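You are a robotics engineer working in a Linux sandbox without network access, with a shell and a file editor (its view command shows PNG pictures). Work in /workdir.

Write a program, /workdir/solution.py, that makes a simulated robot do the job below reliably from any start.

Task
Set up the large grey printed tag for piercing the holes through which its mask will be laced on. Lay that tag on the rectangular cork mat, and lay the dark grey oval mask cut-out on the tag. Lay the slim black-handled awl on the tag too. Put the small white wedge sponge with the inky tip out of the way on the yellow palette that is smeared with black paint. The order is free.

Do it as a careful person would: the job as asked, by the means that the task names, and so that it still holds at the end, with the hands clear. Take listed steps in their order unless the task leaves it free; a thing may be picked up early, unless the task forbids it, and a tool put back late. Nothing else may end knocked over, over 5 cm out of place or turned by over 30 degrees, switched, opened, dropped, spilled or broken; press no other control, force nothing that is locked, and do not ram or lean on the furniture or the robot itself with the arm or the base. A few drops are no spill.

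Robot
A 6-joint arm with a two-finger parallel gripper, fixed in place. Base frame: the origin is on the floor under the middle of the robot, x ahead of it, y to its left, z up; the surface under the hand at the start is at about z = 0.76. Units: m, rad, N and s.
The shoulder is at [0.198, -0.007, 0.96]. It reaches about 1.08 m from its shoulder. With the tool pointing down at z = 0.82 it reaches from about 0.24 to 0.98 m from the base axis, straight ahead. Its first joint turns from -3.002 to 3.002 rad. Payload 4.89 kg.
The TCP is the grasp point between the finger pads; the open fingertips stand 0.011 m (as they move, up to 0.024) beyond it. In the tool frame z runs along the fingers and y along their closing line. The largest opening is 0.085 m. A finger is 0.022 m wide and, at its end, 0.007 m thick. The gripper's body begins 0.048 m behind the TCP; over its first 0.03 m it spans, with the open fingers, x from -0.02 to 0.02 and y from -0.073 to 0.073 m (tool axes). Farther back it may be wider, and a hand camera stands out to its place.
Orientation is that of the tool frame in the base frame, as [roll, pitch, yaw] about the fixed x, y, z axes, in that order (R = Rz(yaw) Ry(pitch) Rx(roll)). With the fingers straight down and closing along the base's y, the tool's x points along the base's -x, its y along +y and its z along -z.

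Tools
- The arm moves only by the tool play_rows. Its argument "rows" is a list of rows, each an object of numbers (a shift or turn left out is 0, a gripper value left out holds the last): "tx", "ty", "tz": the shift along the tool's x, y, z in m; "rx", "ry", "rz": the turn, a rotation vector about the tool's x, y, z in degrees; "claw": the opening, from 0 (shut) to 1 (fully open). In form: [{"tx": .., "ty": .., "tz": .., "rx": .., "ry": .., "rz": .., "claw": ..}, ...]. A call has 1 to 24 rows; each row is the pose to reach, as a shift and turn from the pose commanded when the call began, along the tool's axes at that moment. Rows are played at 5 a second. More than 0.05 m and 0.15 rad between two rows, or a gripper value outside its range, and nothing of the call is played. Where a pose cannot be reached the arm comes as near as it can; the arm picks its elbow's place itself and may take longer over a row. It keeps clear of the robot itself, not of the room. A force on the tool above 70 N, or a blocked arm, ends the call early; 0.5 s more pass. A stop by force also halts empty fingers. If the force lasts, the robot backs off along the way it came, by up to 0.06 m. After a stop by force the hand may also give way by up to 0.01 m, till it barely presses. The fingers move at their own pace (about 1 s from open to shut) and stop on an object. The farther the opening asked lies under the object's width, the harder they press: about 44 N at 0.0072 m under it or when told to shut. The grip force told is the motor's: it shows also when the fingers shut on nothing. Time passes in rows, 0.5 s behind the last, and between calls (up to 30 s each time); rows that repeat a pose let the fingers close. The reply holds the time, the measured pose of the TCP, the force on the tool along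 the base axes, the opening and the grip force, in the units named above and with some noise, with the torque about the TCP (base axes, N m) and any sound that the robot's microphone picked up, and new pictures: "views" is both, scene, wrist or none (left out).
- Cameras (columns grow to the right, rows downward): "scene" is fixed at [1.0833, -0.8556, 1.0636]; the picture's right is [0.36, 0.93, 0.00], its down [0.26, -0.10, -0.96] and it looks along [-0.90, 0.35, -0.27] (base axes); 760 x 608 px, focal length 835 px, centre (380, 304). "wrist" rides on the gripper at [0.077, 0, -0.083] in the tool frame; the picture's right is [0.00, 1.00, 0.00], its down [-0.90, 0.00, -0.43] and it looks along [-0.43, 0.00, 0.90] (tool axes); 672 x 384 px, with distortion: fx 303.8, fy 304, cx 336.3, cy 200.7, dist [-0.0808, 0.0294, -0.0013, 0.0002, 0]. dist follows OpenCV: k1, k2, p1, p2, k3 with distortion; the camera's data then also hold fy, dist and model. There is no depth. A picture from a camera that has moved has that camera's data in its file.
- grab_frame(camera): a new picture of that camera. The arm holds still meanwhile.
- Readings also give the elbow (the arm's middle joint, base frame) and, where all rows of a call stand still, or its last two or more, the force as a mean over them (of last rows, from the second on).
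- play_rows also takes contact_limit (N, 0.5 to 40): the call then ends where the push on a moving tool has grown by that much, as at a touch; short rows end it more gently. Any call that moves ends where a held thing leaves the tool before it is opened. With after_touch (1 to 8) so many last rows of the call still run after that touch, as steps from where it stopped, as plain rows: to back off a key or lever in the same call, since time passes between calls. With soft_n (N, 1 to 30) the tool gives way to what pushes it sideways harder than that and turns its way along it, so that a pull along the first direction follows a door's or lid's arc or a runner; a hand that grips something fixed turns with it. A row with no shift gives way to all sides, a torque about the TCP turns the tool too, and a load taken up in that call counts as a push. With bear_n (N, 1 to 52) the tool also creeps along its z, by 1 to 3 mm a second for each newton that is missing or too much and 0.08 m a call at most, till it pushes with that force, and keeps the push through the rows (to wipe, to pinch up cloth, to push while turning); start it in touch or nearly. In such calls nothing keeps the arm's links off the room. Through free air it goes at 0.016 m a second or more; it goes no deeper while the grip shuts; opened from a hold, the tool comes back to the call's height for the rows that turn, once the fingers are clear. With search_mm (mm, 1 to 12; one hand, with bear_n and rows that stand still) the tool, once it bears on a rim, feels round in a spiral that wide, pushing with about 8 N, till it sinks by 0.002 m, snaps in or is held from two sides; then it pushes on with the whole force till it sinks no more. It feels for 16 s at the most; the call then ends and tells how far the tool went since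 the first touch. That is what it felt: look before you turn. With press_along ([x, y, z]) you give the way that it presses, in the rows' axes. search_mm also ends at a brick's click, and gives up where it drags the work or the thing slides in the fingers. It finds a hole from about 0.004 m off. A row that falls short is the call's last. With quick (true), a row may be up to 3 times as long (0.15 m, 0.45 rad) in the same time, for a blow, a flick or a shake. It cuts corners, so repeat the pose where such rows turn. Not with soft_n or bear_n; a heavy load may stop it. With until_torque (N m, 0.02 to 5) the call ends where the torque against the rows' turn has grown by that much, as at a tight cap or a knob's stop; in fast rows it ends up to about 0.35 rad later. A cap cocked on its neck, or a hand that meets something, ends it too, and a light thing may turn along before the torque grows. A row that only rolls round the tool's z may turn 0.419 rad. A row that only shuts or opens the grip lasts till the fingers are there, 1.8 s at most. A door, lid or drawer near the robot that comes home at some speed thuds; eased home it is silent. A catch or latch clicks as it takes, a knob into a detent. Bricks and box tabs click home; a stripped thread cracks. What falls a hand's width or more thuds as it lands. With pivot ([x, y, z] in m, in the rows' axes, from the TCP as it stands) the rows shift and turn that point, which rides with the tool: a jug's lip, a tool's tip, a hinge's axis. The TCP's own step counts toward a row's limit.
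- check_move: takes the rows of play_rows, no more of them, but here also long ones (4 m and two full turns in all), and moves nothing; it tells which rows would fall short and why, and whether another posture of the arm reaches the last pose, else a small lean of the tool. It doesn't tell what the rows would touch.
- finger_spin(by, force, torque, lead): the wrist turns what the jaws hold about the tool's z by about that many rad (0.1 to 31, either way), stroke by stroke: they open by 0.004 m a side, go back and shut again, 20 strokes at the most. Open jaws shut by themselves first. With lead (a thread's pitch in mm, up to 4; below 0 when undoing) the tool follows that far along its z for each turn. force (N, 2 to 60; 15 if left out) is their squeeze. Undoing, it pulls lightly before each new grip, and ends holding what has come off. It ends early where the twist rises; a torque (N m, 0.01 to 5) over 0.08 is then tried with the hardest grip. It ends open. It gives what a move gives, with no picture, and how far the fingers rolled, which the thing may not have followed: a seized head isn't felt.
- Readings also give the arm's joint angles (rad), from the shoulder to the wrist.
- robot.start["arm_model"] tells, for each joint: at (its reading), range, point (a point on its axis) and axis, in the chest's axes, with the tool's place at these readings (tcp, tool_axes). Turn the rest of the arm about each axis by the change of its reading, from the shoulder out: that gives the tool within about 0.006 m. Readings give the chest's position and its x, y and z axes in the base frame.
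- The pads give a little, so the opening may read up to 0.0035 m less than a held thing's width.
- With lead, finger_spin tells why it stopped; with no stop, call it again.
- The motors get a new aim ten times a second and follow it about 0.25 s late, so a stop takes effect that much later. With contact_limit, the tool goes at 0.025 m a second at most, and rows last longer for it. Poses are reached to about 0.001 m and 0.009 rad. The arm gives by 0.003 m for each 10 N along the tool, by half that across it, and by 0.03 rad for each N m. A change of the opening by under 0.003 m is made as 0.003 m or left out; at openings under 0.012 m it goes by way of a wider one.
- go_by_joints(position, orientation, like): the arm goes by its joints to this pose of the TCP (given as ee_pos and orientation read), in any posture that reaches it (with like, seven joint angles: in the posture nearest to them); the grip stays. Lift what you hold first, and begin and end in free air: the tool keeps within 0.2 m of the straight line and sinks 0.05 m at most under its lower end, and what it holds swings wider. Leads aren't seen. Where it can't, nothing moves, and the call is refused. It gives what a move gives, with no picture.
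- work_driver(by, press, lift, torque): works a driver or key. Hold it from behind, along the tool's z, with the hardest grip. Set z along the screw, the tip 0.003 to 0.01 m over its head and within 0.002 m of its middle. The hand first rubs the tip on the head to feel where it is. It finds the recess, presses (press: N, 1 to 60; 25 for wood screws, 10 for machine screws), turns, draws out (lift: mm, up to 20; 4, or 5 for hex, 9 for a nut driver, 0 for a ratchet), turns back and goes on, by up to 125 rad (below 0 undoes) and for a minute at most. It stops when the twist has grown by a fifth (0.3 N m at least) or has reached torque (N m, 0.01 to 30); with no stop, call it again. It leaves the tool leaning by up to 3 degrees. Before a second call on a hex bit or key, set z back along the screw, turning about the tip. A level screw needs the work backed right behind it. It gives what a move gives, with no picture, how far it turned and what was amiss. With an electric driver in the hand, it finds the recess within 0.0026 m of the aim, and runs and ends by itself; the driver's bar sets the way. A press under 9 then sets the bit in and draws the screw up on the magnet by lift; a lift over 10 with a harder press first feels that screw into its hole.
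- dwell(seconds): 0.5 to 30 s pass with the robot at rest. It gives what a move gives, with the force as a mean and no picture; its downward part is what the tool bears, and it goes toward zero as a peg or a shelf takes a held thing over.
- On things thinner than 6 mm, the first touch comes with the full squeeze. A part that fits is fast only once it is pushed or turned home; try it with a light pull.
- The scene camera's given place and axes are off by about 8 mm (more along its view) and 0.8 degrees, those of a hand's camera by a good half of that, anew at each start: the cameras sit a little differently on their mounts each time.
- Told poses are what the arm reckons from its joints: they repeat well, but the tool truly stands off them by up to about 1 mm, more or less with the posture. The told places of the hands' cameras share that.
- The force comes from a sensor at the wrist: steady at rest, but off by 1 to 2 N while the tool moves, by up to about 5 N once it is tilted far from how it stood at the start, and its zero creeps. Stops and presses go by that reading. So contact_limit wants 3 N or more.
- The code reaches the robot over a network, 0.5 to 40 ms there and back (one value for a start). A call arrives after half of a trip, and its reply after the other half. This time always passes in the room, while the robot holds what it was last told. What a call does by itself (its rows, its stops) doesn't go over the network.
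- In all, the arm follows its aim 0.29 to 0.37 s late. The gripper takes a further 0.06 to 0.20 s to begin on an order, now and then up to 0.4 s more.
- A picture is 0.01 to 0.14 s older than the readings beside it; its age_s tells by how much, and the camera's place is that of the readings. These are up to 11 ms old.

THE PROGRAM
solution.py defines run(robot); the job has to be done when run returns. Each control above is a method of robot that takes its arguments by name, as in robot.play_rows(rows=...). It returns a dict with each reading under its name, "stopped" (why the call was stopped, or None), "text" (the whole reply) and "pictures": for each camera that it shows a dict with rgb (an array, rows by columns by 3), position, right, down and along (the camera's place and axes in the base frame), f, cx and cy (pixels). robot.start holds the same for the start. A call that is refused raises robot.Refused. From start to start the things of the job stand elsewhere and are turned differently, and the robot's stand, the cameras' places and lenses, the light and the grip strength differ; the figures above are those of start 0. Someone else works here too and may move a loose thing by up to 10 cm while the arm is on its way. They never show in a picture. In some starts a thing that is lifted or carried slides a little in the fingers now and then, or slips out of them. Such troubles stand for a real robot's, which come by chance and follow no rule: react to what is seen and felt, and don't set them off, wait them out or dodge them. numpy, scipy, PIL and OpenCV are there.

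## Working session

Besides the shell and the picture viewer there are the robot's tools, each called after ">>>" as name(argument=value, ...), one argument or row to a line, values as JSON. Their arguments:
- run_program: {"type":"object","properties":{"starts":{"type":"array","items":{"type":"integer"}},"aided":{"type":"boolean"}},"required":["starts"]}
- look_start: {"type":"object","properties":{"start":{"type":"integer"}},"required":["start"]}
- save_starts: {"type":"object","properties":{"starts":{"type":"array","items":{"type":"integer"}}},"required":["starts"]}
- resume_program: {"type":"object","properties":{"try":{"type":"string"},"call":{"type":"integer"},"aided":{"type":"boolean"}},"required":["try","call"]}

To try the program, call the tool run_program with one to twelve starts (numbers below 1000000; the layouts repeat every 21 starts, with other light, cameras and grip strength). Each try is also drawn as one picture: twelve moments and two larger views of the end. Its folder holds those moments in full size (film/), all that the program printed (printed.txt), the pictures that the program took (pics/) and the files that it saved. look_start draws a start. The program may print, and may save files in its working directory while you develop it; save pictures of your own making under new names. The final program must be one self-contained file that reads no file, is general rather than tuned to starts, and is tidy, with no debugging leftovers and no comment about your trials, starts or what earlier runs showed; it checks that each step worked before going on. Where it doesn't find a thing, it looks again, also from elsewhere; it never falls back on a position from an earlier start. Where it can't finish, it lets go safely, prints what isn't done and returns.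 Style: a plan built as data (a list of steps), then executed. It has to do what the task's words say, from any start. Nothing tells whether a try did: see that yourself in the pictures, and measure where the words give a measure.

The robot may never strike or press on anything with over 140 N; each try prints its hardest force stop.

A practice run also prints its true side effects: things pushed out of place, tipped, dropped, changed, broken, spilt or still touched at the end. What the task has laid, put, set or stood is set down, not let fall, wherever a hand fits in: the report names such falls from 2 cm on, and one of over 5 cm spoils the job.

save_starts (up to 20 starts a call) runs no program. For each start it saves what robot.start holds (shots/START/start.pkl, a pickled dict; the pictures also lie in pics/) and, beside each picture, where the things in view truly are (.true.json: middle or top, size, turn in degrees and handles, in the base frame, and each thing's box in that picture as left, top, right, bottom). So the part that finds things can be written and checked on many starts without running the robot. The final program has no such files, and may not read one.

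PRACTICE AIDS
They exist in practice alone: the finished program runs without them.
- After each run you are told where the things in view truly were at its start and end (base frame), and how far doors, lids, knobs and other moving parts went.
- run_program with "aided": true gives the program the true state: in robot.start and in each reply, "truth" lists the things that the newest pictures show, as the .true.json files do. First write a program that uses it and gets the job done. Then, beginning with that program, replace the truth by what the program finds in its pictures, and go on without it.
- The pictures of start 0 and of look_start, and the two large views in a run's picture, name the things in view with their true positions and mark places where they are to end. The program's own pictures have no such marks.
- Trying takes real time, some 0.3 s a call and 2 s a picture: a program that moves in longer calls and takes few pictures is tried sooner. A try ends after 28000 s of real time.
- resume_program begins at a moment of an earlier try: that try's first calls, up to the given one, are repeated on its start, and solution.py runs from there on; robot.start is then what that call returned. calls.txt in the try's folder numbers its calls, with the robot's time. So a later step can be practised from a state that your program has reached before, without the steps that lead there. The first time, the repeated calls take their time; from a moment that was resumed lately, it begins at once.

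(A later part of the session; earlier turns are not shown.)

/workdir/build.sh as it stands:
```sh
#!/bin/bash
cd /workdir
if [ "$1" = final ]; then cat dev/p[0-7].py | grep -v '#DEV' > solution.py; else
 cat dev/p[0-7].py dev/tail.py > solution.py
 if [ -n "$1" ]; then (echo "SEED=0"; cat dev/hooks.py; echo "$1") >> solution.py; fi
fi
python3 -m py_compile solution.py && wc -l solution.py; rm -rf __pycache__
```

```bash
cd /workdir; ./build.sh final; cat dev/p1.py | sed -n 1,140p
```

```text
1674 solution.py

# ------------------------------------------------------------------ camera

@dataclass
class Grid:
    """A level square of pixels in the base frame, seen from above."""
    centre: np.ndarray
    half: float
    pitch: float

    @property
    def size(self):
        return 2 * int(round(self.half / self.pitch)) + 1

    def world(self, col, row):
        col, row = np.asarray(col, float) - self.size // 2, np.asarray(row, float) - self.size // 2
        return self.centre + self.pitch * np.stack([col, -row, 0 * col], -1)

    def pixel(self, points):
        offset = (np.asarray(points) - self.centre) / self.pitch
        return np.stack([offset[..., 0], -offset[..., 1]], -1) + self.size // 2

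    def stencil(self, *polygons, margin=0.0):
        """Which pixels lie inside the convex hull of one of the polygons, or within the margin of it."""
        inside = np.zeros((self.size, self.size), np.uint8)
        for polygon in polygons:
            cv2.fillConvexPoly(inside, cv2.convexHull(np.rint(self.pixel(polygon)).astype(np.int32)), 1)
        return cv2.dilate(inside, disc(margin / self.pitch)) > 0

    def points(self, chosen, every=1):
        """The places of the chosen pixels, in every so many rows and columns."""
        return self.world(*(every * np.array(np.nonzero(chosen[::every, ::every].T))))


class View:
    """A wrist picture without distortion.  `mount` is the shared correction of the camera's place."""
    LENS = np.array([[380.0, 0, 470], [0, 380, 280], [0, 0, 1]])
    SIZE = (940, 540)

    def __init__(self, picture, mount, opening):
        self.mount = mount
        self.told_at = np.asarray(picture["position"])
        self.told_axes = np.column_stack([picture[key] for key in ("right", "down", "along")])
        fx, fy = picture["f"], picture.get("fy", picture["f"])
        lens = np.array([[fx, 0, picture["cx"]], [0, fy, picture["cy"]], [0, 0, 1]])
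        maps = cv2.initUndistortRectifyMap(lens, np.asarray(picture.get("dist", np.zeros(5))), None,
                                           self.LENS, self.SIZE, cv2.CV_32FC1)
        rgb = np.ascontiguousarray(picture["rgb"], np.uint8)
        self.rgb = cv2.remap(rgb, *maps, cv2.INTER_CUBIC, borderMode=cv2.BORDER_REPLICATE)
        inside = cv2.remap(np.ones(rgb.shape[:2], np.uint8), *maps, cv2.INTER_NEAREST)
        x, y = np.meshgrid(*[(np.arange(n) - self.LENS[k, 2]) / self.LENS[k, k] for k, n in enumerate(self.SIZE)])
        beside_finger = np.abs(x) - 0.31 * opening / FULL_OPENING
        finger_line = np.interp(beside_finger, [-0.04, 0, 0.21, 0.49], [0.7, 0, 0, 0.23])
        self.clear = inside * (y < finger_line + np.interp(opening, [0.04, FULL_OPENING], [0.06, 0.13]))

    def pose(self, mount=None):
        mount = self.mount if mount is None else mount
        return self.told_at + self.told_axes @ mount[:3], self.told_axes @ turn(mount[3:6])

    def slopes(self, points):
        """Picture coordinates of points at focal length one."""
        origin, axes = self.pose()
        local = (points - origin) @ axes
        return local[..., :2] / np.maximum(local[..., 2:], 1e-3)

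    def hits(self, slopes, z, mount=None):
        """Where the rays with these slopes meet the level z."""
        origin, axes = self.pose(mount)
        rays = np.column_stack([slopes, np.ones(len(slopes))]) @ axes.T
        return origin + rays * ((z - origin[2]) / rays[:, 2:])

    def sample(self, image, points):
        """The values of a picture-sized image where these points show."""
        where = (self.slopes(points) * self.LENS[0, 0] + self.LENS[:2, 2]).astype(np.float32)
        return cv2.remap(image, where.reshape(1, -1, 2), None, cv2.INTER_NEAREST).reshape(points.shape[:-1])

    def shows(self, place):
        """Whether a thing at that place is wholly in sight, and seen steeply enough to be measured."""
        origin = self.pose()[0]
        in_sight = self.sample(self.clear, place.world(trace(place.thing.outline * 1.06, 0.01)[0])).all()
        return bool(in_sight) and gap(origin, place.at) < 0.65 * (origin[2] - place.at[2])

    def slid(self, place, z):
        """The place at height z that looks the same from here."""
        origin = self.pose()[0] - UP * place.thing.rise
        return place.moved((origin - place.at) * (z - place.at[2]) / (origin[2] - place.at[2]))

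    def warp(self, grid):
        """The homography from a grid's pixels to the picture's."""
        origin, axes = self.pose()
        plane = np.column_stack([[grid.pitch, 0, 0], [0, -grid.pitch, 0], grid.world(0, 0) - origin])
        return self.LENS @ axes.T @ plane

    def level(self, grid, image=None):
        """The picture as it falls on a grid, and which pixels are in sight."""
        warp, size, inverse = self.warp(grid), (grid.size, grid.size), cv2.WARP_INVERSE_MAP
        image = cv2.warpPerspective(self.rgb if image is None else image, warp, size,
                                    flags=inverse | cv2.INTER_LINEAR, borderMode=cv2.BORDER_REPLICATE)
        return image.astype(np.float32), cv2.warpPerspective(self.clear, warp, size, flags=inverse) > 0


def median(layers):
    """The median of levelled pictures where they are in sight, and where any of them is."""
    count = sum(seen.astype(int) for _, seen in layers)[..., None]
    stack = np.sort([np.where(seen[..., None], image, np.inf) for image, seen in layers], axis=0)
    low, high = (np.take_along_axis(stack, index[None], 0)[0] for index in (np.maximum(count - 1, 0) // 2, count // 2))
    return np.where(count > 0, (low + high) / 2, 0).astype(np.float32), count[..., 0] > 0


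def blur(image, sigma):
    return cv2.GaussianBlur(image, (0, 0), sigma)


def ramp(value, zero, one):
    return np.clip((value - zero) / (one - zero), 0, 1)


def brightness(rgb):
    """Log brightness, whose differences do not depend on the light."""
    return np.log(rgb.mean(-1, dtype=np.float32) + 12)


def disc(radius):
    return cv2.getStructuringElement(cv2.MORPH_ELLIPSE, (2 * int(radius) + 1,) * 2)


def shrink(mask, radius):
    return cv2.erode(mask.astype(np.uint8), disc(radius)) > 0


def calibrate(views, centre):
    """The camera's offset on its mount, from marks on the table around the centre that several views show."""
    grid = Grid(centre, 0.42, 0.00125)
    layers = []
    for view in views:
        rgb, seen = view.level(grid)
        light = brightness(rgb)
        detail = np.clip(128 + 300 * (blur(light, 0.8) - blur(light, 6)), 0, 255).astype(np.uint8)
        layers.append((view, detail, shrink(seen, 12)))
    pairs = []
```

```bash
cd /workdir && ls && cmp solution.py final_057.py.bak && echo same && wc -l solution.py dev/*.py
```

```text
build.sh
dev
dev_bak_0730
dev_bak_1430
dev_bak_1545
final_048.py.bak
final_057.py.bak
pics
runs
shots
solution.py
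start0
tab.py
same
  1674 solution.py
   112 dev/aided.py
   107 dev/base.py
    18 dev/brief.py
     8 dev/ed.py
    80 dev/hooks.py
   105 dev/lib.py
     9 dev/ortho.py
    62 dev/p0.py
   206 dev/p1.py
   251 dev/p2.py
   194 dev/p3.py
   138 dev/p4.py
   219 dev/p5.py
   274 dev/p6.py
   352 dev/p7.py
    11 dev/sheet.py
    17 dev/slidetest.py
     9 dev/story.py
    39 dev/tail.py
  3885 total
```

```bash
cd /workdir && cat dev/p0.py dev/p1.py
```

```text
"""Set up the printed tag for piercing.

The tag goes onto the cork mat, the mask and the awl onto the tag, and the
sponge onto the palette.  Everything is found in the wrist camera's pictures.
Thin cards are taken by their faces where they overhang their support.
"""
import contextlib
import functools
import itertools
from dataclasses import dataclass

import cv2
import numpy as np
from scipy import ndimage
from scipy.optimize import least_squares
from scipy.spatial.transform import Rotation

UP = np.array([0.0, 0.0, 1.0])
TABLE_GUESS = 0.76       # refined by touch
FULL_OPENING = 0.085
CAMERA_AT = np.array([0.077, 0.0, -0.083])


class Trouble(Exception):
    """A step did not work out; the message says what was seen or felt."""


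class Slip(Trouble):
    """What was under or between the fingers has left them."""


# ---------------------------------------------------------------- geometry

def heading(angle):
    return np.array([np.cos(angle), np.sin(angle), 0.0])


def bearing(vector):
    return float(np.arctan2(vector[1], vector[0]))


def wrap(angle, period=2 * np.pi):
    return (angle + period / 2) % period - period / 2


def turn(rotation_vector):
    return Rotation.from_rotvec(rotation_vector).as_matrix()


def turn_between(first, second):
    """Rotation vector from one orientation to another, in the first one's axes."""
    return Rotation.from_matrix(first.T @ second).as_rotvec()


def at_height(point, z):
    return np.array([point[0], point[1], z])


def gap(first, second):
    """Horizontal distance."""
    return float(np.hypot(first[0] - second[0], first[1] - second[1]))


# ------------------------------------------------------------------ camera

@dataclass
class Grid:
    """A level square of pixels in the base frame, seen from above."""
    centre: np.ndarray
    half: float
    pitch: float

    @property
    def size(self):
        return 2 * int(round(self.half / self.pitch)) + 1

    def world(self, col, row):
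        col, row = np.asarray(col, float) - self.size // 2, np.asarray(row, float) - self.size // 2
        return self.centre + self.pitch * np.stack([col, -row, 0 * col], -1)

    def pixel(self, points):
        offset = (np.asarray(points) - self.centre) / self.pitch
        return np.stack([offset[..., 0], -offset[..., 1]], -1) + self.size // 2

    def stencil(self, *polygons, margin=0.0):
        """Which pixels lie inside the convex hull of one of the polygons, or within the margin of it."""
        inside = np.zeros((self.size, self.size), np.uint8)
        for polygon in polygons:
            cv2.fillConvexPoly(inside, cv2.convexHull(np.rint(self.pixel(polygon)).astype(np.int32)), 1)
        return cv2.dilate(inside, disc(margin / self.pitch)) > 0

    def points(self, chosen, every=1):
        """The places of the chosen pixels, in every so many rows and columns."""
        return self.world(*(every * np.array(np.nonzero(chosen[::every, ::every].T))))


class View:
    """A wrist picture without distortion.  `mount` is the shared correction of the camera's place."""
    LENS = np.array([[380.0, 0, 470], [0, 380, 280], [0, 0, 1]])
    SIZE = (940, 540)

    def __init__(self, picture, mount, opening):
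        self.mount = mount
        self.told_at = np.asarray(picture["position"])
        self.told_axes = np.column_stack([picture[key] for key in ("right", "down", "along")])
        fx, fy = picture["f"], picture.get("fy", picture["f"])
        lens = np.array([[fx, 0, picture["cx"]], [0, fy, picture["cy"]], [0, 0, 1]])
        maps = cv2.initUndistortRectifyMap(lens, np.asarray(picture.get("dist", np.zeros(5))), None,
                                           self.LENS, self.SIZE, cv2.CV_32FC1)
        rgb = np.ascontiguousarray(picture["rgb"], np.uint8)
        self.rgb = cv2.remap(rgb, *maps, cv2.INTER_CUBIC, borderMode=cv2.BORDER_REPLICATE)
        inside = cv2.remap(np.ones(rgb.shape[:2], np.uint8), *maps, cv2.INTER_NEAREST)
        x, y = np.meshgrid(*[(np.arange(n) - self.LENS[k, 2]) / self.LENS[k, k] for k, n in enumerate(self.SIZE)])
        beside_finger = np.abs(x) - 0.31 * opening / FULL_OPENING
        finger_line = np.interp(beside_finger, [-0.04, 0, 0.21, 0.49], [0.7, 0, 0, 0.23])
        self.clear = inside * (y < finger_line + np.interp(opening, [0.04, FULL_OPENING], [0.06, 0.13]))

    def pose(self, mount=None):
        mount = self.mount if mount is None else mount
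        return self.told_at + self.told_axes @ mount[:3], self.told_axes @ turn(mount[3:6])

    def slopes(self, points):
        """Picture coordinates of points at focal length one."""
        origin, axes = self.pose()
        local = (points - origin) @ axes
        return local[..., :2] / np.maximum(local[..., 2:], 1e-3)

    def hits(self, slopes, z, mount=None):
        """Where the rays with these slopes meet the level z."""
        origin, axes = self.pose(mount)
        rays = np.column_stack([slopes, np.ones(len(slopes))]) @ axes.T
        return origin + rays * ((z - origin[2]) / rays[:, 2:])

    def sample(self, image, points):
        """The values of a picture-sized image where these points show."""
        where = (self.slopes(points) * self.LENS[0, 0] + self.LENS[:2, 2]).astype(np.float32)
        return cv2.remap(image, where.reshape(1, -1, 2), None, cv2.INTER_NEAREST).reshape(points.shape[:-1])

    def shows(self, place):
        """Whether a thing at that place is wholly in sight, and seen steeply enough to be measured."""
        origin = self.pose()[0]
        in_sight = self.sample(self.clear, place.world(trace(place.thing.outline * 1.06, 0.01)[0])).all()
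        return bool(in_sight) and gap(origin, place.at) < 0.65 * (origin[2] - place.at[2])

    def slid(self, place, z):
        """The place at height z that looks the same from here."""
        origin = self.pose()[0] - UP * place.thing.rise
        return place.moved((origin - place.at) * (z - place.at[2]) / (origin[2] - place.at[2]))

    def warp(self, grid):
        """The homography from a grid's pixels to the picture's."""
        origin, axes = self.pose()
        plane = np.column_stack([[grid.pitch, 0, 0], [0, -grid.pitch, 0], grid.world(0, 0) - origin])
        return self.LENS @ axes.T @ plane

    def level(self, grid, image=None):
        """The picture as it falls on a grid, and which pixels are in sight."""
        warp, size, inverse = self.warp(grid), (grid.size, grid.size), cv2.WARP_INVERSE_MAP
        image = cv2.warpPerspective(self.rgb if image is None else image, warp, size,
                                    flags=inverse | cv2.INTER_LINEAR, borderMode=cv2.BORDER_REPLICATE)
        return image.astype(np.float32), cv2.warpPerspective(self.clear, warp, size, flags=inverse) > 0


def median(layers):
    """The median of levelled pictures where they are in sight, and where any of them is."""
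    count = sum(seen.astype(int) for _, seen in layers)[..., None]
    stack = np.sort([np.where(seen[..., None], image, np.inf) for image, seen in layers], axis=0)
    low, high = (np.take_along_axis(stack, index[None], 0)[0] for index in (np.maximum(count - 1, 0) // 2, count // 2))
    return np.where(count > 0, (low + high) / 2, 0).astype(np.float32), count[..., 0] > 0


def blur(image, sigma):
    return cv2.GaussianBlur(image, (0, 0), sigma)


def ramp(value, zero, one):
    return np.clip((value - zero) / (one - zero), 0, 1)


def brightness(rgb):
    """Log brightness, whose differences do not depend on the light."""
    return np.log(rgb.mean(-1, dtype=np.float32) + 12)


def disc(radius):
    return cv2.getStructuringElement(cv2.MORPH_ELLIPSE, (2 * int(radius) + 1,) * 2)


def shrink(mask, radius):
    return cv2.erode(mask.astype(np.uint8), disc(radius)) > 0


def calibrate(views, centre):
    """The camera's offset on its mount, from marks on the table around the centre that several views show."""
    grid = Grid(centre, 0.42, 0.00125)
    layers = []
    for view in views:
        rgb, seen = view.level(grid)
        light = brightness(rgb)
        detail = np.clip(128 + 300 * (blur(light, 0.8) - blur(light, 6)), 0, 255).astype(np.uint8)
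        layers.append((view, detail, shrink(seen, 12)))
    pairs = []
    for (a, first, seen_a), (b, second, seen_b) in itertools.combinations(layers, 2):
        corners = cv2.goodFeaturesToTrack(first, 120, 0.03, 12, mask=(seen_a & seen_b).astype(np.uint8), blockSize=9)
        if corners is None:
            continue
        there, ok, _ = cv2.calcOpticalFlowPyrLK(first, second, corners, None, maxLevel=2)
        back = cv2.calcOpticalFlowPyrLK(second, first, there, None, maxLevel=2)[0]
        good = (ok[:, 0] > 0) & (np.abs(back - corners).max((1, 2)) < 0.3) & (np.abs(there - corners).max((1, 2)) < 16)
        if good.sum() >= 5:
            pairs.append((a, a.slopes(grid.world(*corners[good, 0].T)), b, b.slopes(grid.world(*there[good, 0].T))))

    def misfit(x):
        errors = [(a.hits(u, centre[2], x) - b.hits(v, centre[2], x))[:, :2].ravel() for a, u, b, v in pairs]
        return np.concatenate(errors + [0.05 * x])

    x = np.zeros(6)
    for scale in (0.003, 0.001, 0.0005):
        x = least_squares(misfit, x, loss="cauchy", f_scale=scale, x_scale=0.005).x
    return x


def raised_contours(views, grid):
    """Each view's contours, without those that lie flat on the grid's plane."""
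    details = []
    for view in views:
        logs = np.log(view.rgb + np.float32(12))
        tones = np.dstack([logs.mean(2), 1.5 * (logs[..., 0] - logs[..., 1])])
        details.append(np.tanh((blur(tones, 1.3) - blur(tones, 3.5)) / 0.04))
    flat = median([view.level(grid, detail) for view, detail in zip(views, details)])[0]
    for view, own in zip(views, details):
        shared = cv2.warpPerspective(flat, view.warp(grid), view.SIZE)
        both, first, second = (blur((a * b).sum(2), 2.5) for a, b in ((own, shared), (own, own), (shared, shared)))
        yield own * ramp(both / (np.sqrt(first * second) + 0.02), 0.75, 0.45)[..., None]


def relief(views, grid):
    """Heights above the grid at which the views' contours agree; zero where they tell nothing."""
    details = list(raised_contours(views, Grid(grid.centre, grid.half + 0.15, grid.pitch)))
    heights = np.arange(0, 0.15, 0.003)
    scores = []
    for height in heights:
        plane = Grid(grid.centre + UP * height, grid.half, grid.pitch)
        total = power = count = 0
        for view, detail in zip(views, details):
            layer, seen = view.level(plane, detail)
            layer *= seen[..., None]
            total, power, count = total + layer, power + layer * layer, count + seen.astype(np.float32)
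        agreement = blur((total * total - power).sum(2) / np.maximum(count * (count - 1), 6), 2)
        score = agreement / (blur(power.sum(2) / np.maximum(count, 1), 2) + 0.05)
        scores.append(score - 0.5 / np.sqrt(np.maximum(count * (count - 1), 1)))
    scores = np.array(scores)
    best = scores.max(0)
    found = np.where(best > 0.24, heights[(scores >= best - 0.03).argmax(0)], 0)
    patches = ndimage.label(found > 0.013)[0]
    return found * (np.bincount(patches.ravel())[patches] >= 14)


def likeness(views, region, grid, slack=0):
    """Correlation of two views inside a polygon, give or take some pixels; None if they share too little of it."""
    inside = grid.stencil(region, margin=0.005)
    layers = [view.level(grid) for view in views]
    shared = inside & shrink(layers[0][1] & layers[1][1], 0.006 / grid.pitch)
    if shared.sum() < 0.2 * inside.sum():
        return None
    first, second = (blur(light, 1) - blur(light, 4) for light in (brightness(rgb) for rgb, _ in layers))
    shifts = itertools.product(range(-slack, slack + 1), repeat=2)
    return max(float(np.corrcoef(first[shared], np.roll(second, shift, (0, 1))[shared])[0, 1]) for shift in shifts)
```

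```bash
cd /workdir && cat dev/p2.py dev/p3.py
```

```text
# ---------------------------------------------------------- finding things

def box(length, width, middle=0.0):
    """Corners of a rectangle in a thing's own axes (x along its length)."""
    return np.array([[1, 1], [-1, 1], [-1, -1], [1, -1]]) * [length / 2, width / 2] + [middle, 0]


def oval(length, width):
    angle = np.linspace(0, 2 * np.pi, 36, endpoint=False)
    return np.column_stack([np.cos(angle) * length / 2, np.sin(angle) * width / 2])


def mirrored(half_in_mm):
    half = np.array(half_in_mm) / 1000
    return np.vstack([half, half[-2:0:-1] * [1, -1]])


def trace(polygon, step=0.0007):
    """Points along a polygon's sides, and the side's direction at each."""
    points, angles = [], []
    for a, b in zip(polygon, np.roll(polygon, -1, 0)):
        count = int(np.linalg.norm(b - a) / step) + 1
        points.append(a + np.outer((np.arange(count) + 0.5) / count, b - a))
        angles.append(np.full(count, bearing(b - a)))
    return np.vstack(points), np.concatenate(angles)


def cues(views, grid):
    """Maps of what tells the things apart, as the median of the views on a grid."""
    rgb, seen = median([view.level(grid) for view in views])
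    seen = shrink(seen, 1)
    mm = 0.001 / grid.pitch
    logs = np.log(rgb + 12)
    light = brightness(rgb)
    red, yellow = (blur(logs[..., k] - logs[..., k + 1], mm) for k in (0, 1))
    white = blur(cv2.dilate(blur(light, 2 * mm), np.ones((int(80 * mm),) * 2)), 15 * mm)
    sigma = max(0.8 * mm, 0.7)
    slopes = [np.gradient(blur(channel, sigma) * sigma) for channel in (light, 1.5 * red, yellow)]
    xx, xy, yy = (sum(s[i] * s[j] for s in slopes) for i, j in ((1, 1), (1, 0), (0, 0)))
    maps = {"light": light, "shade": white - light, "dark": ramp(white - light, 0.6, 1.1),
            "grey": ramp(yellow, 0.45, 0.25), "ochre": ramp(yellow, 0.35, 0.55) * ramp(red, 0.75, 0.55),
            "yellow": ramp(yellow - np.abs(red), 0.08, 0.25) * ramp(yellow, 0.2, 0.35) * ramp(white - light, 1.3, 1.0),
            "busy": ramp(blur(np.abs(blur(light, sigma) - blur(light, 2.5 * mm + 0.7)), 1.5 * mm), 0.012, 0.04)}
    maps["fine"] = blur(light, 0.8 * mm) - blur(light, 3 * mm)
    maps["fine power"] = maps["fine"] ** 2
    maps["black"] = maps["dark"] * (np.abs(red) < 0.25)
    for name, floor in (("edge", 0.03), ("faint edge", 0.01)):
        maps[name + " cos"], maps[name + " sin"] = np.array([yy - xx, 2 * xy]) / (xx + yy + floor ** 2)
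    return {name: (layer * seen).astype(np.float32) for name, layer in maps.items()} | {"seen": seen.astype(np.float32)}


class Probe:
    """Means of the cues over shapes turned by one yaw, for every place on the grid at once."""

    def __init__(self, maps, pitch, yaw):
        self.maps, self.yaw = maps, yaw
        self.to_pixels = np.array([[np.cos(yaw), -np.sin(yaw)], [-np.sin(yaw), -np.cos(yaw)]]) / pitch

    def area(self, cue, polygon):
        corners = polygon @ self.to_pixels
        reach = int(np.abs(corners).max()) + 2
        fine = np.zeros((4 * (2 * reach + 1),) * 2, np.uint8)
        cv2.fillPoly(fine, [np.rint((corners + reach) * 4 + 1.5).astype(np.int32)], 255)
        kernel = cv2.resize(fine, None, fx=0.25, fy=0.25, interpolation=cv2.INTER_AREA).astype(np.float32)
        return self.spread(cue, kernel / kernel.sum())

    def line(self, cue, *polygons):
        points = np.vstack([trace(polygon)[0] for polygon in polygons])
        return self.spread(cue, self.splat(points, np.ones(len(points))))

    def edge(self, polygon, cue="edge"):
        """Near one where contours run along the polygon's sides."""
        points, angles = trace(polygon)
        doubled = 2 * (angles + self.yaw)
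        return np.maximum(self.spread(cue + " cos", self.splat(points, np.cos(doubled)))
                          + self.spread(cue + " sin", self.splat(points, np.sin(doubled))), 0)

    def framed(self, polygon, cue="edge"):
        """Like edge, but low where one of the sides is missing."""
        sides = [self.edge(np.array(ends), cue) for ends in zip(polygon, np.roll(polygon, -1, 0))]
        return np.prod(np.add(sides, 0.02), axis=0) ** (1 / len(sides))

    def splat(self, points, weights):
        pixels = points @ self.to_pixels
        reach = int(np.abs(pixels).max()) + 2
        kernel = np.zeros((2 * reach + 1,) * 2, np.float32)
        for corner in itertools.product((0, 1), repeat=2):
            near = np.floor(pixels).astype(int) + corner
            np.add.at(kernel, (near[:, 1] + reach, near[:, 0] + reach), weights * np.prod(1 - np.abs(pixels - near), 1))
        return kernel / len(points)

    def spread(self, cue, kernel):
        return cv2.filter2D(self.maps[cue], -1, kernel, borderType=cv2.BORDER_CONSTANT)


def looks_like_tag(probe):
    """A grey rectangle full of print."""
    face = box(TAG.length - 0.01, TAG.width - 0.01)
    grey, busy = probe.area("grey", face), probe.area("busy", face)
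    return probe.framed(TAG.outline) * ramp(grey, 0.2, 0.6) * ramp(busy, 0.2, 0.5)


def looks_like_mat(probe):
    """A rectangle with a margin of cork."""
    margin = probe.line("ochre", box(MAT.length - 0.012, MAT.width - 0.012))
    return probe.framed(MAT.outline, "faint edge") * ramp(margin, 0.2, 0.7)


def looks_like_palette(probe):
    """A yellow oval with dark paint in its middle."""
    rim, paint = probe.line("yellow", PALETTE.outline * 0.9), probe.area("dark", PALETTE.outline * 0.7)
    return probe.edge(PALETTE.outline) ** 0.5 * ramp(rim, 0.08, 0.45) * ramp(paint, 0.2, 0.5)


def looks_like_mask(probe):
    """The white lines of its print, in relation to all the fine detail there."""
    face = oval(0.068, 0.034)
    lines = probe.line("fine", *MASK_PRINT) - probe.area("fine", face)
    return ramp(lines / np.sqrt(probe.area("fine power", face) + 0.003), 0.2, 1.1)


def looks_like_awl(probe):
    """A black bar with a white butt behind it, and a ferrule and a needle ahead; its middle is the handle's."""
    handle, butt, ferrule = box(0.102, 0.009), box(0.020, 0.008, -0.0655), box(0.004, 0.006, 0.0555)
    black = probe.area("light", handle)
    ends = ramp(probe.area("light", butt) - black, 0.3, 1.0) * ramp(probe.area("light", ferrule) - black, 0.1, 0.9)
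    tips = probe.edge(box(0.036, 0.002, 0.0765), "faint edge") + probe.edge(box(0.025, 0.012, -0.0655), "faint edge")
    sides = probe.edge(box(HANDLE_LENGTH, AWL.width))
    return ramp(probe.area("dark", handle), 0.45, 0.8) * ends * (0.7 * sides + 0.2 * tips)


def looks_like_sponge(probe):
    """Plain white with an inky end.  In a glare its outline is lost, and the lone bar of fading ink has to tell."""
    body, ink = box(0.028, 0.018, -0.006), box(0.007, 0.020, 0.021)
    inky = ramp(probe.area("light", body) - probe.area("light", ink), 0.3, 0.9)
    white = ramp(probe.area("shade", body), 0.6, 0.2) * ramp(probe.area("grey", body), 0.3, 0.8)
    plain = ramp(probe.area("busy", body * 0.7), 0.8, 0.3)
    lone = ramp(probe.line("dark", box(0.030, 0.044, 0.022)), 0.3, 0.1)
    bar = ramp(probe.framed(box(0.009, 0.025, 0.0215)), 0.15, 0.45)
    inner, outer = (probe.area("light", box(0.003, 0.018, along)) for along in (0.0185, 0.0235))
    tip = lone * bar * ramp(inner - outer, 0, 0.4) * probe.edge(SPONGE.outline, "faint edge")
    return inky * white * plain * np.maximum(probe.framed(SPONGE.outline, "faint edge"), 0.48 * np.tanh(5 * tip))


@dataclass(frozen=True, eq=False)
class Thing:
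    """A thing of the job: its shape, and the judge that scores how well a spot in the pictures resembles it."""
    name: str
    outline: np.ndarray
    thickness: float
    rise: float          # height of its visible outline over what it lies on
    period: float        # turn after which it looks the same
    judge: object
    least_score: float

    @property
    def length(self):
        return float(np.ptp(self.outline[:, 0]))

    @property
    def width(self):
        return float(np.ptp(self.outline[:, 1]))

    @property
    def radius(self):
        return float(np.linalg.norm(self.outline, axis=1).max())


HANDLE_LENGTH = 0.105
MASK_SHAPE = mirrored([(38, 0), (34, 7), (26, 13.5), (16, 17.5), (2, 19), (-1, 23.5), (-8, 25.5), (-14, 23.5),
                       (-17, 18), (-25, 14.5), (-33, 8), (-38, 0)])
MASK_PRINT = [mirrored(half) for half in (
    [(-36.5, 0), (-30.5, 7), (-16, 12.5), (2, 13.3), (-2.3, 8.5), (-2.7, 2), (-15, 2), (-18.5, 4.3), (-20.5, 0)],
    [(-0.5, 0), (6, 6), (6.3, 13.3), (27.5, 8), (25, 0)],
    [(9.5, 0), (15, 6), (22, 6.3), (17.5, 0)],
    [(-29.5, 0), (-26, 5.3), (-24.7, 0)])]
TAG = Thing("tag", box(0.171, 0.088), 0.001, 0.001, np.pi, looks_like_tag, 0.45)
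MAT = Thing("mat", box(0.200, 0.114), 0.008, 0.008, np.pi, looks_like_mat, 0.6)
PALETTE = Thing("palette", oval(0.124, 0.078), 0.009, 0.005, np.pi, looks_like_palette, 0.3)
MASK = Thing("mask", MASK_SHAPE, 0.001, 0.001, 2 * np.pi, looks_like_mask, 0.4)
AWL = Thing("awl", box(0.19, 0.014), 0.014, 0.007, 2 * np.pi, looks_like_awl, 0.5)
SPONGE = Thing("sponge", box(0.048, 0.025), 0.018, 0.011, 2 * np.pi, looks_like_sponge, 0.38)


@dataclass
class Place:
    """Where a thing lies: its middle at the height of its underside, and its yaw."""
    thing: Thing
    at: np.ndarray
    yaw: float
    score: float = 0.0

    def world(self, points):
        points = np.asarray(points)
        return self.at + points[..., :1] * heading(self.yaw) + points[..., 1:2] * heading(self.yaw + np.pi / 2)

    def own(self, points):
        return (np.asarray(points) - self.at) @ np.column_stack([heading(self.yaw), heading(self.yaw + np.pi / 2)])

    @property
    def outline(self):
        return self.world(self.thing.outline)

    @property
    def top(self):
        return self.at[2] + self.thing.thickness

    def filled(self, step=0.008):
        """Points all over the underside."""
        rim = trace(self.thing.outline, step)[0]
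        return self.world(np.vstack([rim * scale for scale in np.arange(1, 0, -2 * step / self.thing.width)]))

    def moved(self, shift):
        return Place(self.thing, self.at + shift, self.yaw, self.score)

    def is_like(self, other, distance):
        """Whether both lie alike, within this distance at the middle and twice that at the ends."""
        swing = abs(wrap(self.yaw - other.yaw, np.pi)) * self.thing.radius
        return gap(self.at, other.at) < distance and swing < 2 * distance

    def depth(self, points):
        """How far points lie inside the outline; negative outside."""
        contour, points = (self.thing.outline * 1000).astype(np.float32), self.own(np.atleast_2d(points)) * 1000
        return np.array([cv2.pointPolygonTest(contour, tuple(point), True) for point in points]) / 1000


def best_place(thing, views, centre, reach, pitch, yaws):
    """The best fit of a thing that lies within reach of the centre, and at its height."""
    grid = Grid(centre + UP * thing.rise, reach + thing.radius + 0.02, pitch)
    maps = cues(views, grid)
    within = np.hypot(*np.ogrid[[slice(-(grid.size // 2), grid.size // 2 + 1)] * 2]) * pitch <= reach
    if EXCL is not None: within = within & (np.linalg.norm((grid.world(*np.meshgrid(*[np.arange(grid.size)]*2))-EXCL)[...,:2],axis=-1)>0.03)  #DEV
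    best = Place(thing, centre, yaws[0])
    for yaw in yaws:
        scores = thing.judge(Probe(maps, pitch, yaw)) * within
        row, col = np.unravel_index(scores.argmax(), scores.shape)
        if scores[row, col] > best.score:
            best = Place(thing, at_height(grid.world(col, row), centre[2]), yaw, float(scores[row, col]))
    return best


def find(thing, views, centre, reach):
    """Search coarsely around the centre and at its height, then finely around the best fit."""
    pitch = 0.002 if reach > 0.2 or thing.width > 0.06 else 0.0015
    step = min(0.007 / thing.radius, 0.17)
    if thing is MASK:
        pitch, step = 0.7 * pitch, 0.07
    rough = best_place(thing, views, centre, reach, pitch, np.arange(0, thing.period, step))
    yaws = rough.yaw + np.add.outer(np.arange(0, thing.period, np.pi), np.linspace(-step, step, 9)).ravel()
    return best_place(thing, views, rough.at, 0.005, 0.0008, yaws)

# --------------------------------------------------------------------- arm

JOINT_SPARE = np.array([0.04, 0.15, 0.27, 0.15, 0.15, 0.15])
MAST_ANGLE = -1.85       # turned farther than this, the first joint brings the arm against the robot's mast
PLATE_REACH, PLATE_DEPTH = 0.3, 0.085    # a wrist this near and this far under the shoulder meets the base plate


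@dataclass
class Pose:
    """The TCP's place, the tool's axes and the opening of the fingers."""
    at: np.ndarray
    axes: np.ndarray
    opening: float

    def moved(self, shift):
        return Pose(self.at + shift, self.axes, self.opening)

    def opened(self, opening):
        return Pose(self.at, self.axes, opening)

    def world(self, points):
        return self.at + points @ self.axes.T

    def is_near(self, other, distance, angle):
        shift, rotation = self.at - other.at, turn_between(self.axes, other.axes)
        return np.linalg.norm(shift) < distance and np.linalg.norm(rotation) < angle


def downward(yaw):
    """Fingers straight down, the camera on the side that yaw points to."""
    return np.column_stack([heading(yaw), heading(yaw - np.pi / 2), -UP])


def slanted(yaw, pitch, side):
    """One finger over the other, pointing along yaw and down by pitch; side +1 has the camera on the left."""
    x, z = side * heading(yaw + np.pi / 2), heading(yaw) * np.cos(pitch) - UP * np.sin(pitch)
    return np.column_stack([x, np.cross(z, x), z])


def finger_reach(opening):
    """How far the fingertips stand beyond the TCP; they swing on links."""
    return np.sqrt(0.0575 ** 2 - (0.037 - (FULL_OPENING - opening) / 2) ** 2) - 0.033


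def hand_balls(opening):
    """The hand as balls (x, y, z, radius) in the tool frame."""
    half, tip = opening / 2, finger_reach(opening)
    finger = [(x, half + 0.004, tip - back, 0.005) for x in (-0.006, 0.006) for back in (0.005, 0.015, 0.025)]
    finger += [(0, half + 0.011, tip - 0.04, 0.014), (0, 0.6 * half + 0.03, tip - 0.065, 0.017),
               (0, 0.056, -0.068, 0.018)]
    balls = finger + [(x, -y, z, r) for x, y, z, r in finger]
    balls += [(0, 0, -0.085, 0.04), (0, 0, -0.125, 0.042), (0, 0, -0.17, 0.042)]
    balls += [(0.08, 0, -0.094, 0.024), (0.05, 0, -0.108, 0.012)]
    balls += [(-0.046, 0, -0.085, 0.019), (-0.046, 0, -0.103, 0.019)]
    return np.array(balls)


class Chain:
    """The arm's kinematics, from the model that the robot gives."""

    def __init__(self, start):
        model = start["arm_model"]
        chest, chest_axes = np.array(start["chest position"]), np.array(start["chest axes"])
        real = [k for k, axis in enumerate(model["axis"]) if np.any(axis)]
        self.real, self.home = real, np.array(model["at"])[real]
        self.low, self.high = np.array(model["range"])[real].T
        self.low[0] = max(self.low[0], MAST_ANGLE)
        self.points = chest + np.array(model["point"])[real] @ chest_axes
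        self.axes = np.array(model["axis"])[real] @ chest_axes
        self.axes /= np.linalg.norm(self.axes, axis=1, keepdims=True)
        self.tcp = chest + np.array(model["tcp"]) @ chest_axes
        self.tool = Rotation.from_euler("xyz", start["orientation"]).as_matrix()
        self.base = at_height(self.points[0], 0)

    def forward(self, angles):
        """The TCP, the tool's axes, and each joint's point and axis."""
        rotation, shift, points, axes = np.eye(3), np.zeros(3), [], []
        for step, point, axis in zip(turn(self.axes * (angles - self.home)[:, None]), self.points, self.axes):
            points.append(rotation @ point + shift)
            axes.append(rotation @ axis)
            rotation = rotation @ step
            shift = points[-1] - rotation @ point
        return rotation @ self.tcp + shift, rotation @ self.tool, np.array(points), np.array(axes)

    def solve(self, pose, spare=0.0):
        """Joint angles in the start's posture that are within their ranges by spare, or None."""
        angles = self.home.copy()
        angles[0] += wrap(bearing(pose.at - self.base) - bearing(self.tcp - self.base))
        axes = self.forward(angles)[1]
        angles[5] += turn_between(axes, pose.axes)[2]
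        for _ in range(30):
            tcp, axes, points, joint_axes = self.forward(angles)
            error = np.concatenate([pose.at - tcp, axes @ turn_between(axes, pose.axes)])
            if np.abs(error).max() < 1e-4:
                angles[5] = wrap(angles[5])
                in_range = np.all((angles > self.low + spare) & (angles < self.high - spare))
                on_plate = gap(points[3], self.base) < PLATE_REACH and points[3, 2] < points[0, 2] - PLATE_DEPTH
                return angles if in_range and not on_plate else None
            jacobian = np.vstack([np.cross(joint_axes, tcp - points).T, joint_axes.T])
            change = np.linalg.solve(jacobian.T @ jacobian + 1e-5 * np.eye(6), jacobian.T @ error)
            angles += change * min(1.0, 0.4 / np.abs(change).max())
            angles[2] = max(angles[2], 0.02)
        return None

    def reaches(self, *poses):
        return all(self.solve(pose, JOINT_SPARE) is not None for pose in poses)

    def wrist_balls(self, angles):
        points = self.forward(angles)[2]
        return np.column_stack([points[3:5], [0.065, 0.065]])


class Arm:
    """Moves the tool through poses given in the base frame."""

    def __init__(self, robot):
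        self.robot = robot
        self.chain = Chain(robot.start)
        self.reading = robot.start
        self.aim = self.pose
        self.blocked = []

    @property
    def pose(self):
        axes = Rotation.from_euler("xyz", self.reading["orientation"]).as_matrix()
        return Pose(np.array(self.reading["ee_pos"]), axes, min(self.reading["opening"], FULL_OPENING))

    @property
    def angles(self):
        return np.array(self.reading["joint angles"])[self.chain.real]

    def raised(self, pose, floor):
        """The pose lifted toward the floor as far as the arm reaches, and its joint angles."""
        for rise in np.linspace(max(floor - pose.at[2], 0), 0, 6):
            angles = self.chain.solve(pose.moved(UP * rise), JOINT_SPARE / 2)
            if angles is not None:
                return pose.moved(UP * rise), angles
        return pose, self.angles

    def settle(self):
        """Reckon further moves from where the tool really is."""
        self.aim = self.pose.opened(self.aim.opening)

    def steps(self, way, stride, swing):
        poses, last = [], self.aim
        for pose in way:
            rotation = turn_between(last.axes, pose.axes)
            count = int(max(np.linalg.norm(pose.at - last.at) / stride, np.linalg.norm(rotation) / swing)) + 1
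            for part in np.arange(1, count + 1) / count:
                poses.append(Pose(last.at + (pose.at - last.at) * part, last.axes @ turn(rotation * part),
                                  last.opening + (pose.opening - last.opening) * part))
            last = pose
        return poses

    def row(self, pose):
        shift = (pose.at - self.aim.at) @ self.aim.axes
        rotation = np.degrees(turn_between(self.aim.axes, pose.axes))
        values = (*shift, *rotation, np.clip(pose.opening / FULL_OPENING, 0, 1))
        return dict(zip(("tx", "ty", "tz", "rx", "ry", "rz", "claw"), map(float, values)))

    def play(self, way, stride=0.04, swing=0.13, **options):
        """Go through the poses; returns why the robot stopped early, or None."""
        poses = self.steps(way, stride, swing)
        for first in range(0, len(poses), 24):
            part = poses[first:first + 24]
            self.reading = self.robot.play_rows(rows=[self.row(pose) for pose in part], **options)
            self.aim = part[-1]
            stopped = self.reading["stopped"]
            if not stopped and not self.pose.is_near(self.aim, 0.01, 0.08):
                stopped = "the arm fell short"
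            if stopped:
                self.settle()
                return stopped
        return None

    def move(self, *way, **options):
        """Like play, but an early stop is trouble."""
        stopped = self.play(way, **options)
        if stopped and "left the tool" in stopped:
            raise Slip(stopped)
        if stopped:
            self.blocked.append(self.pose)
            raise Trouble(stopped)

    def leave_mast(self):
        """Turn the first joint into the range that is planned with."""
        angles = self.angles
        if angles[0] < self.chain.low[0] + JOINT_SPARE[0]:
            angles[0] = self.chain.low[0] + 2 * JOINT_SPARE[0]
            self.move(Pose(*self.chain.forward(angles)[:2], self.aim.opening))

    def set_opening(self, opening):
        self.move(*[self.aim.opened(opening)] * 3)
```

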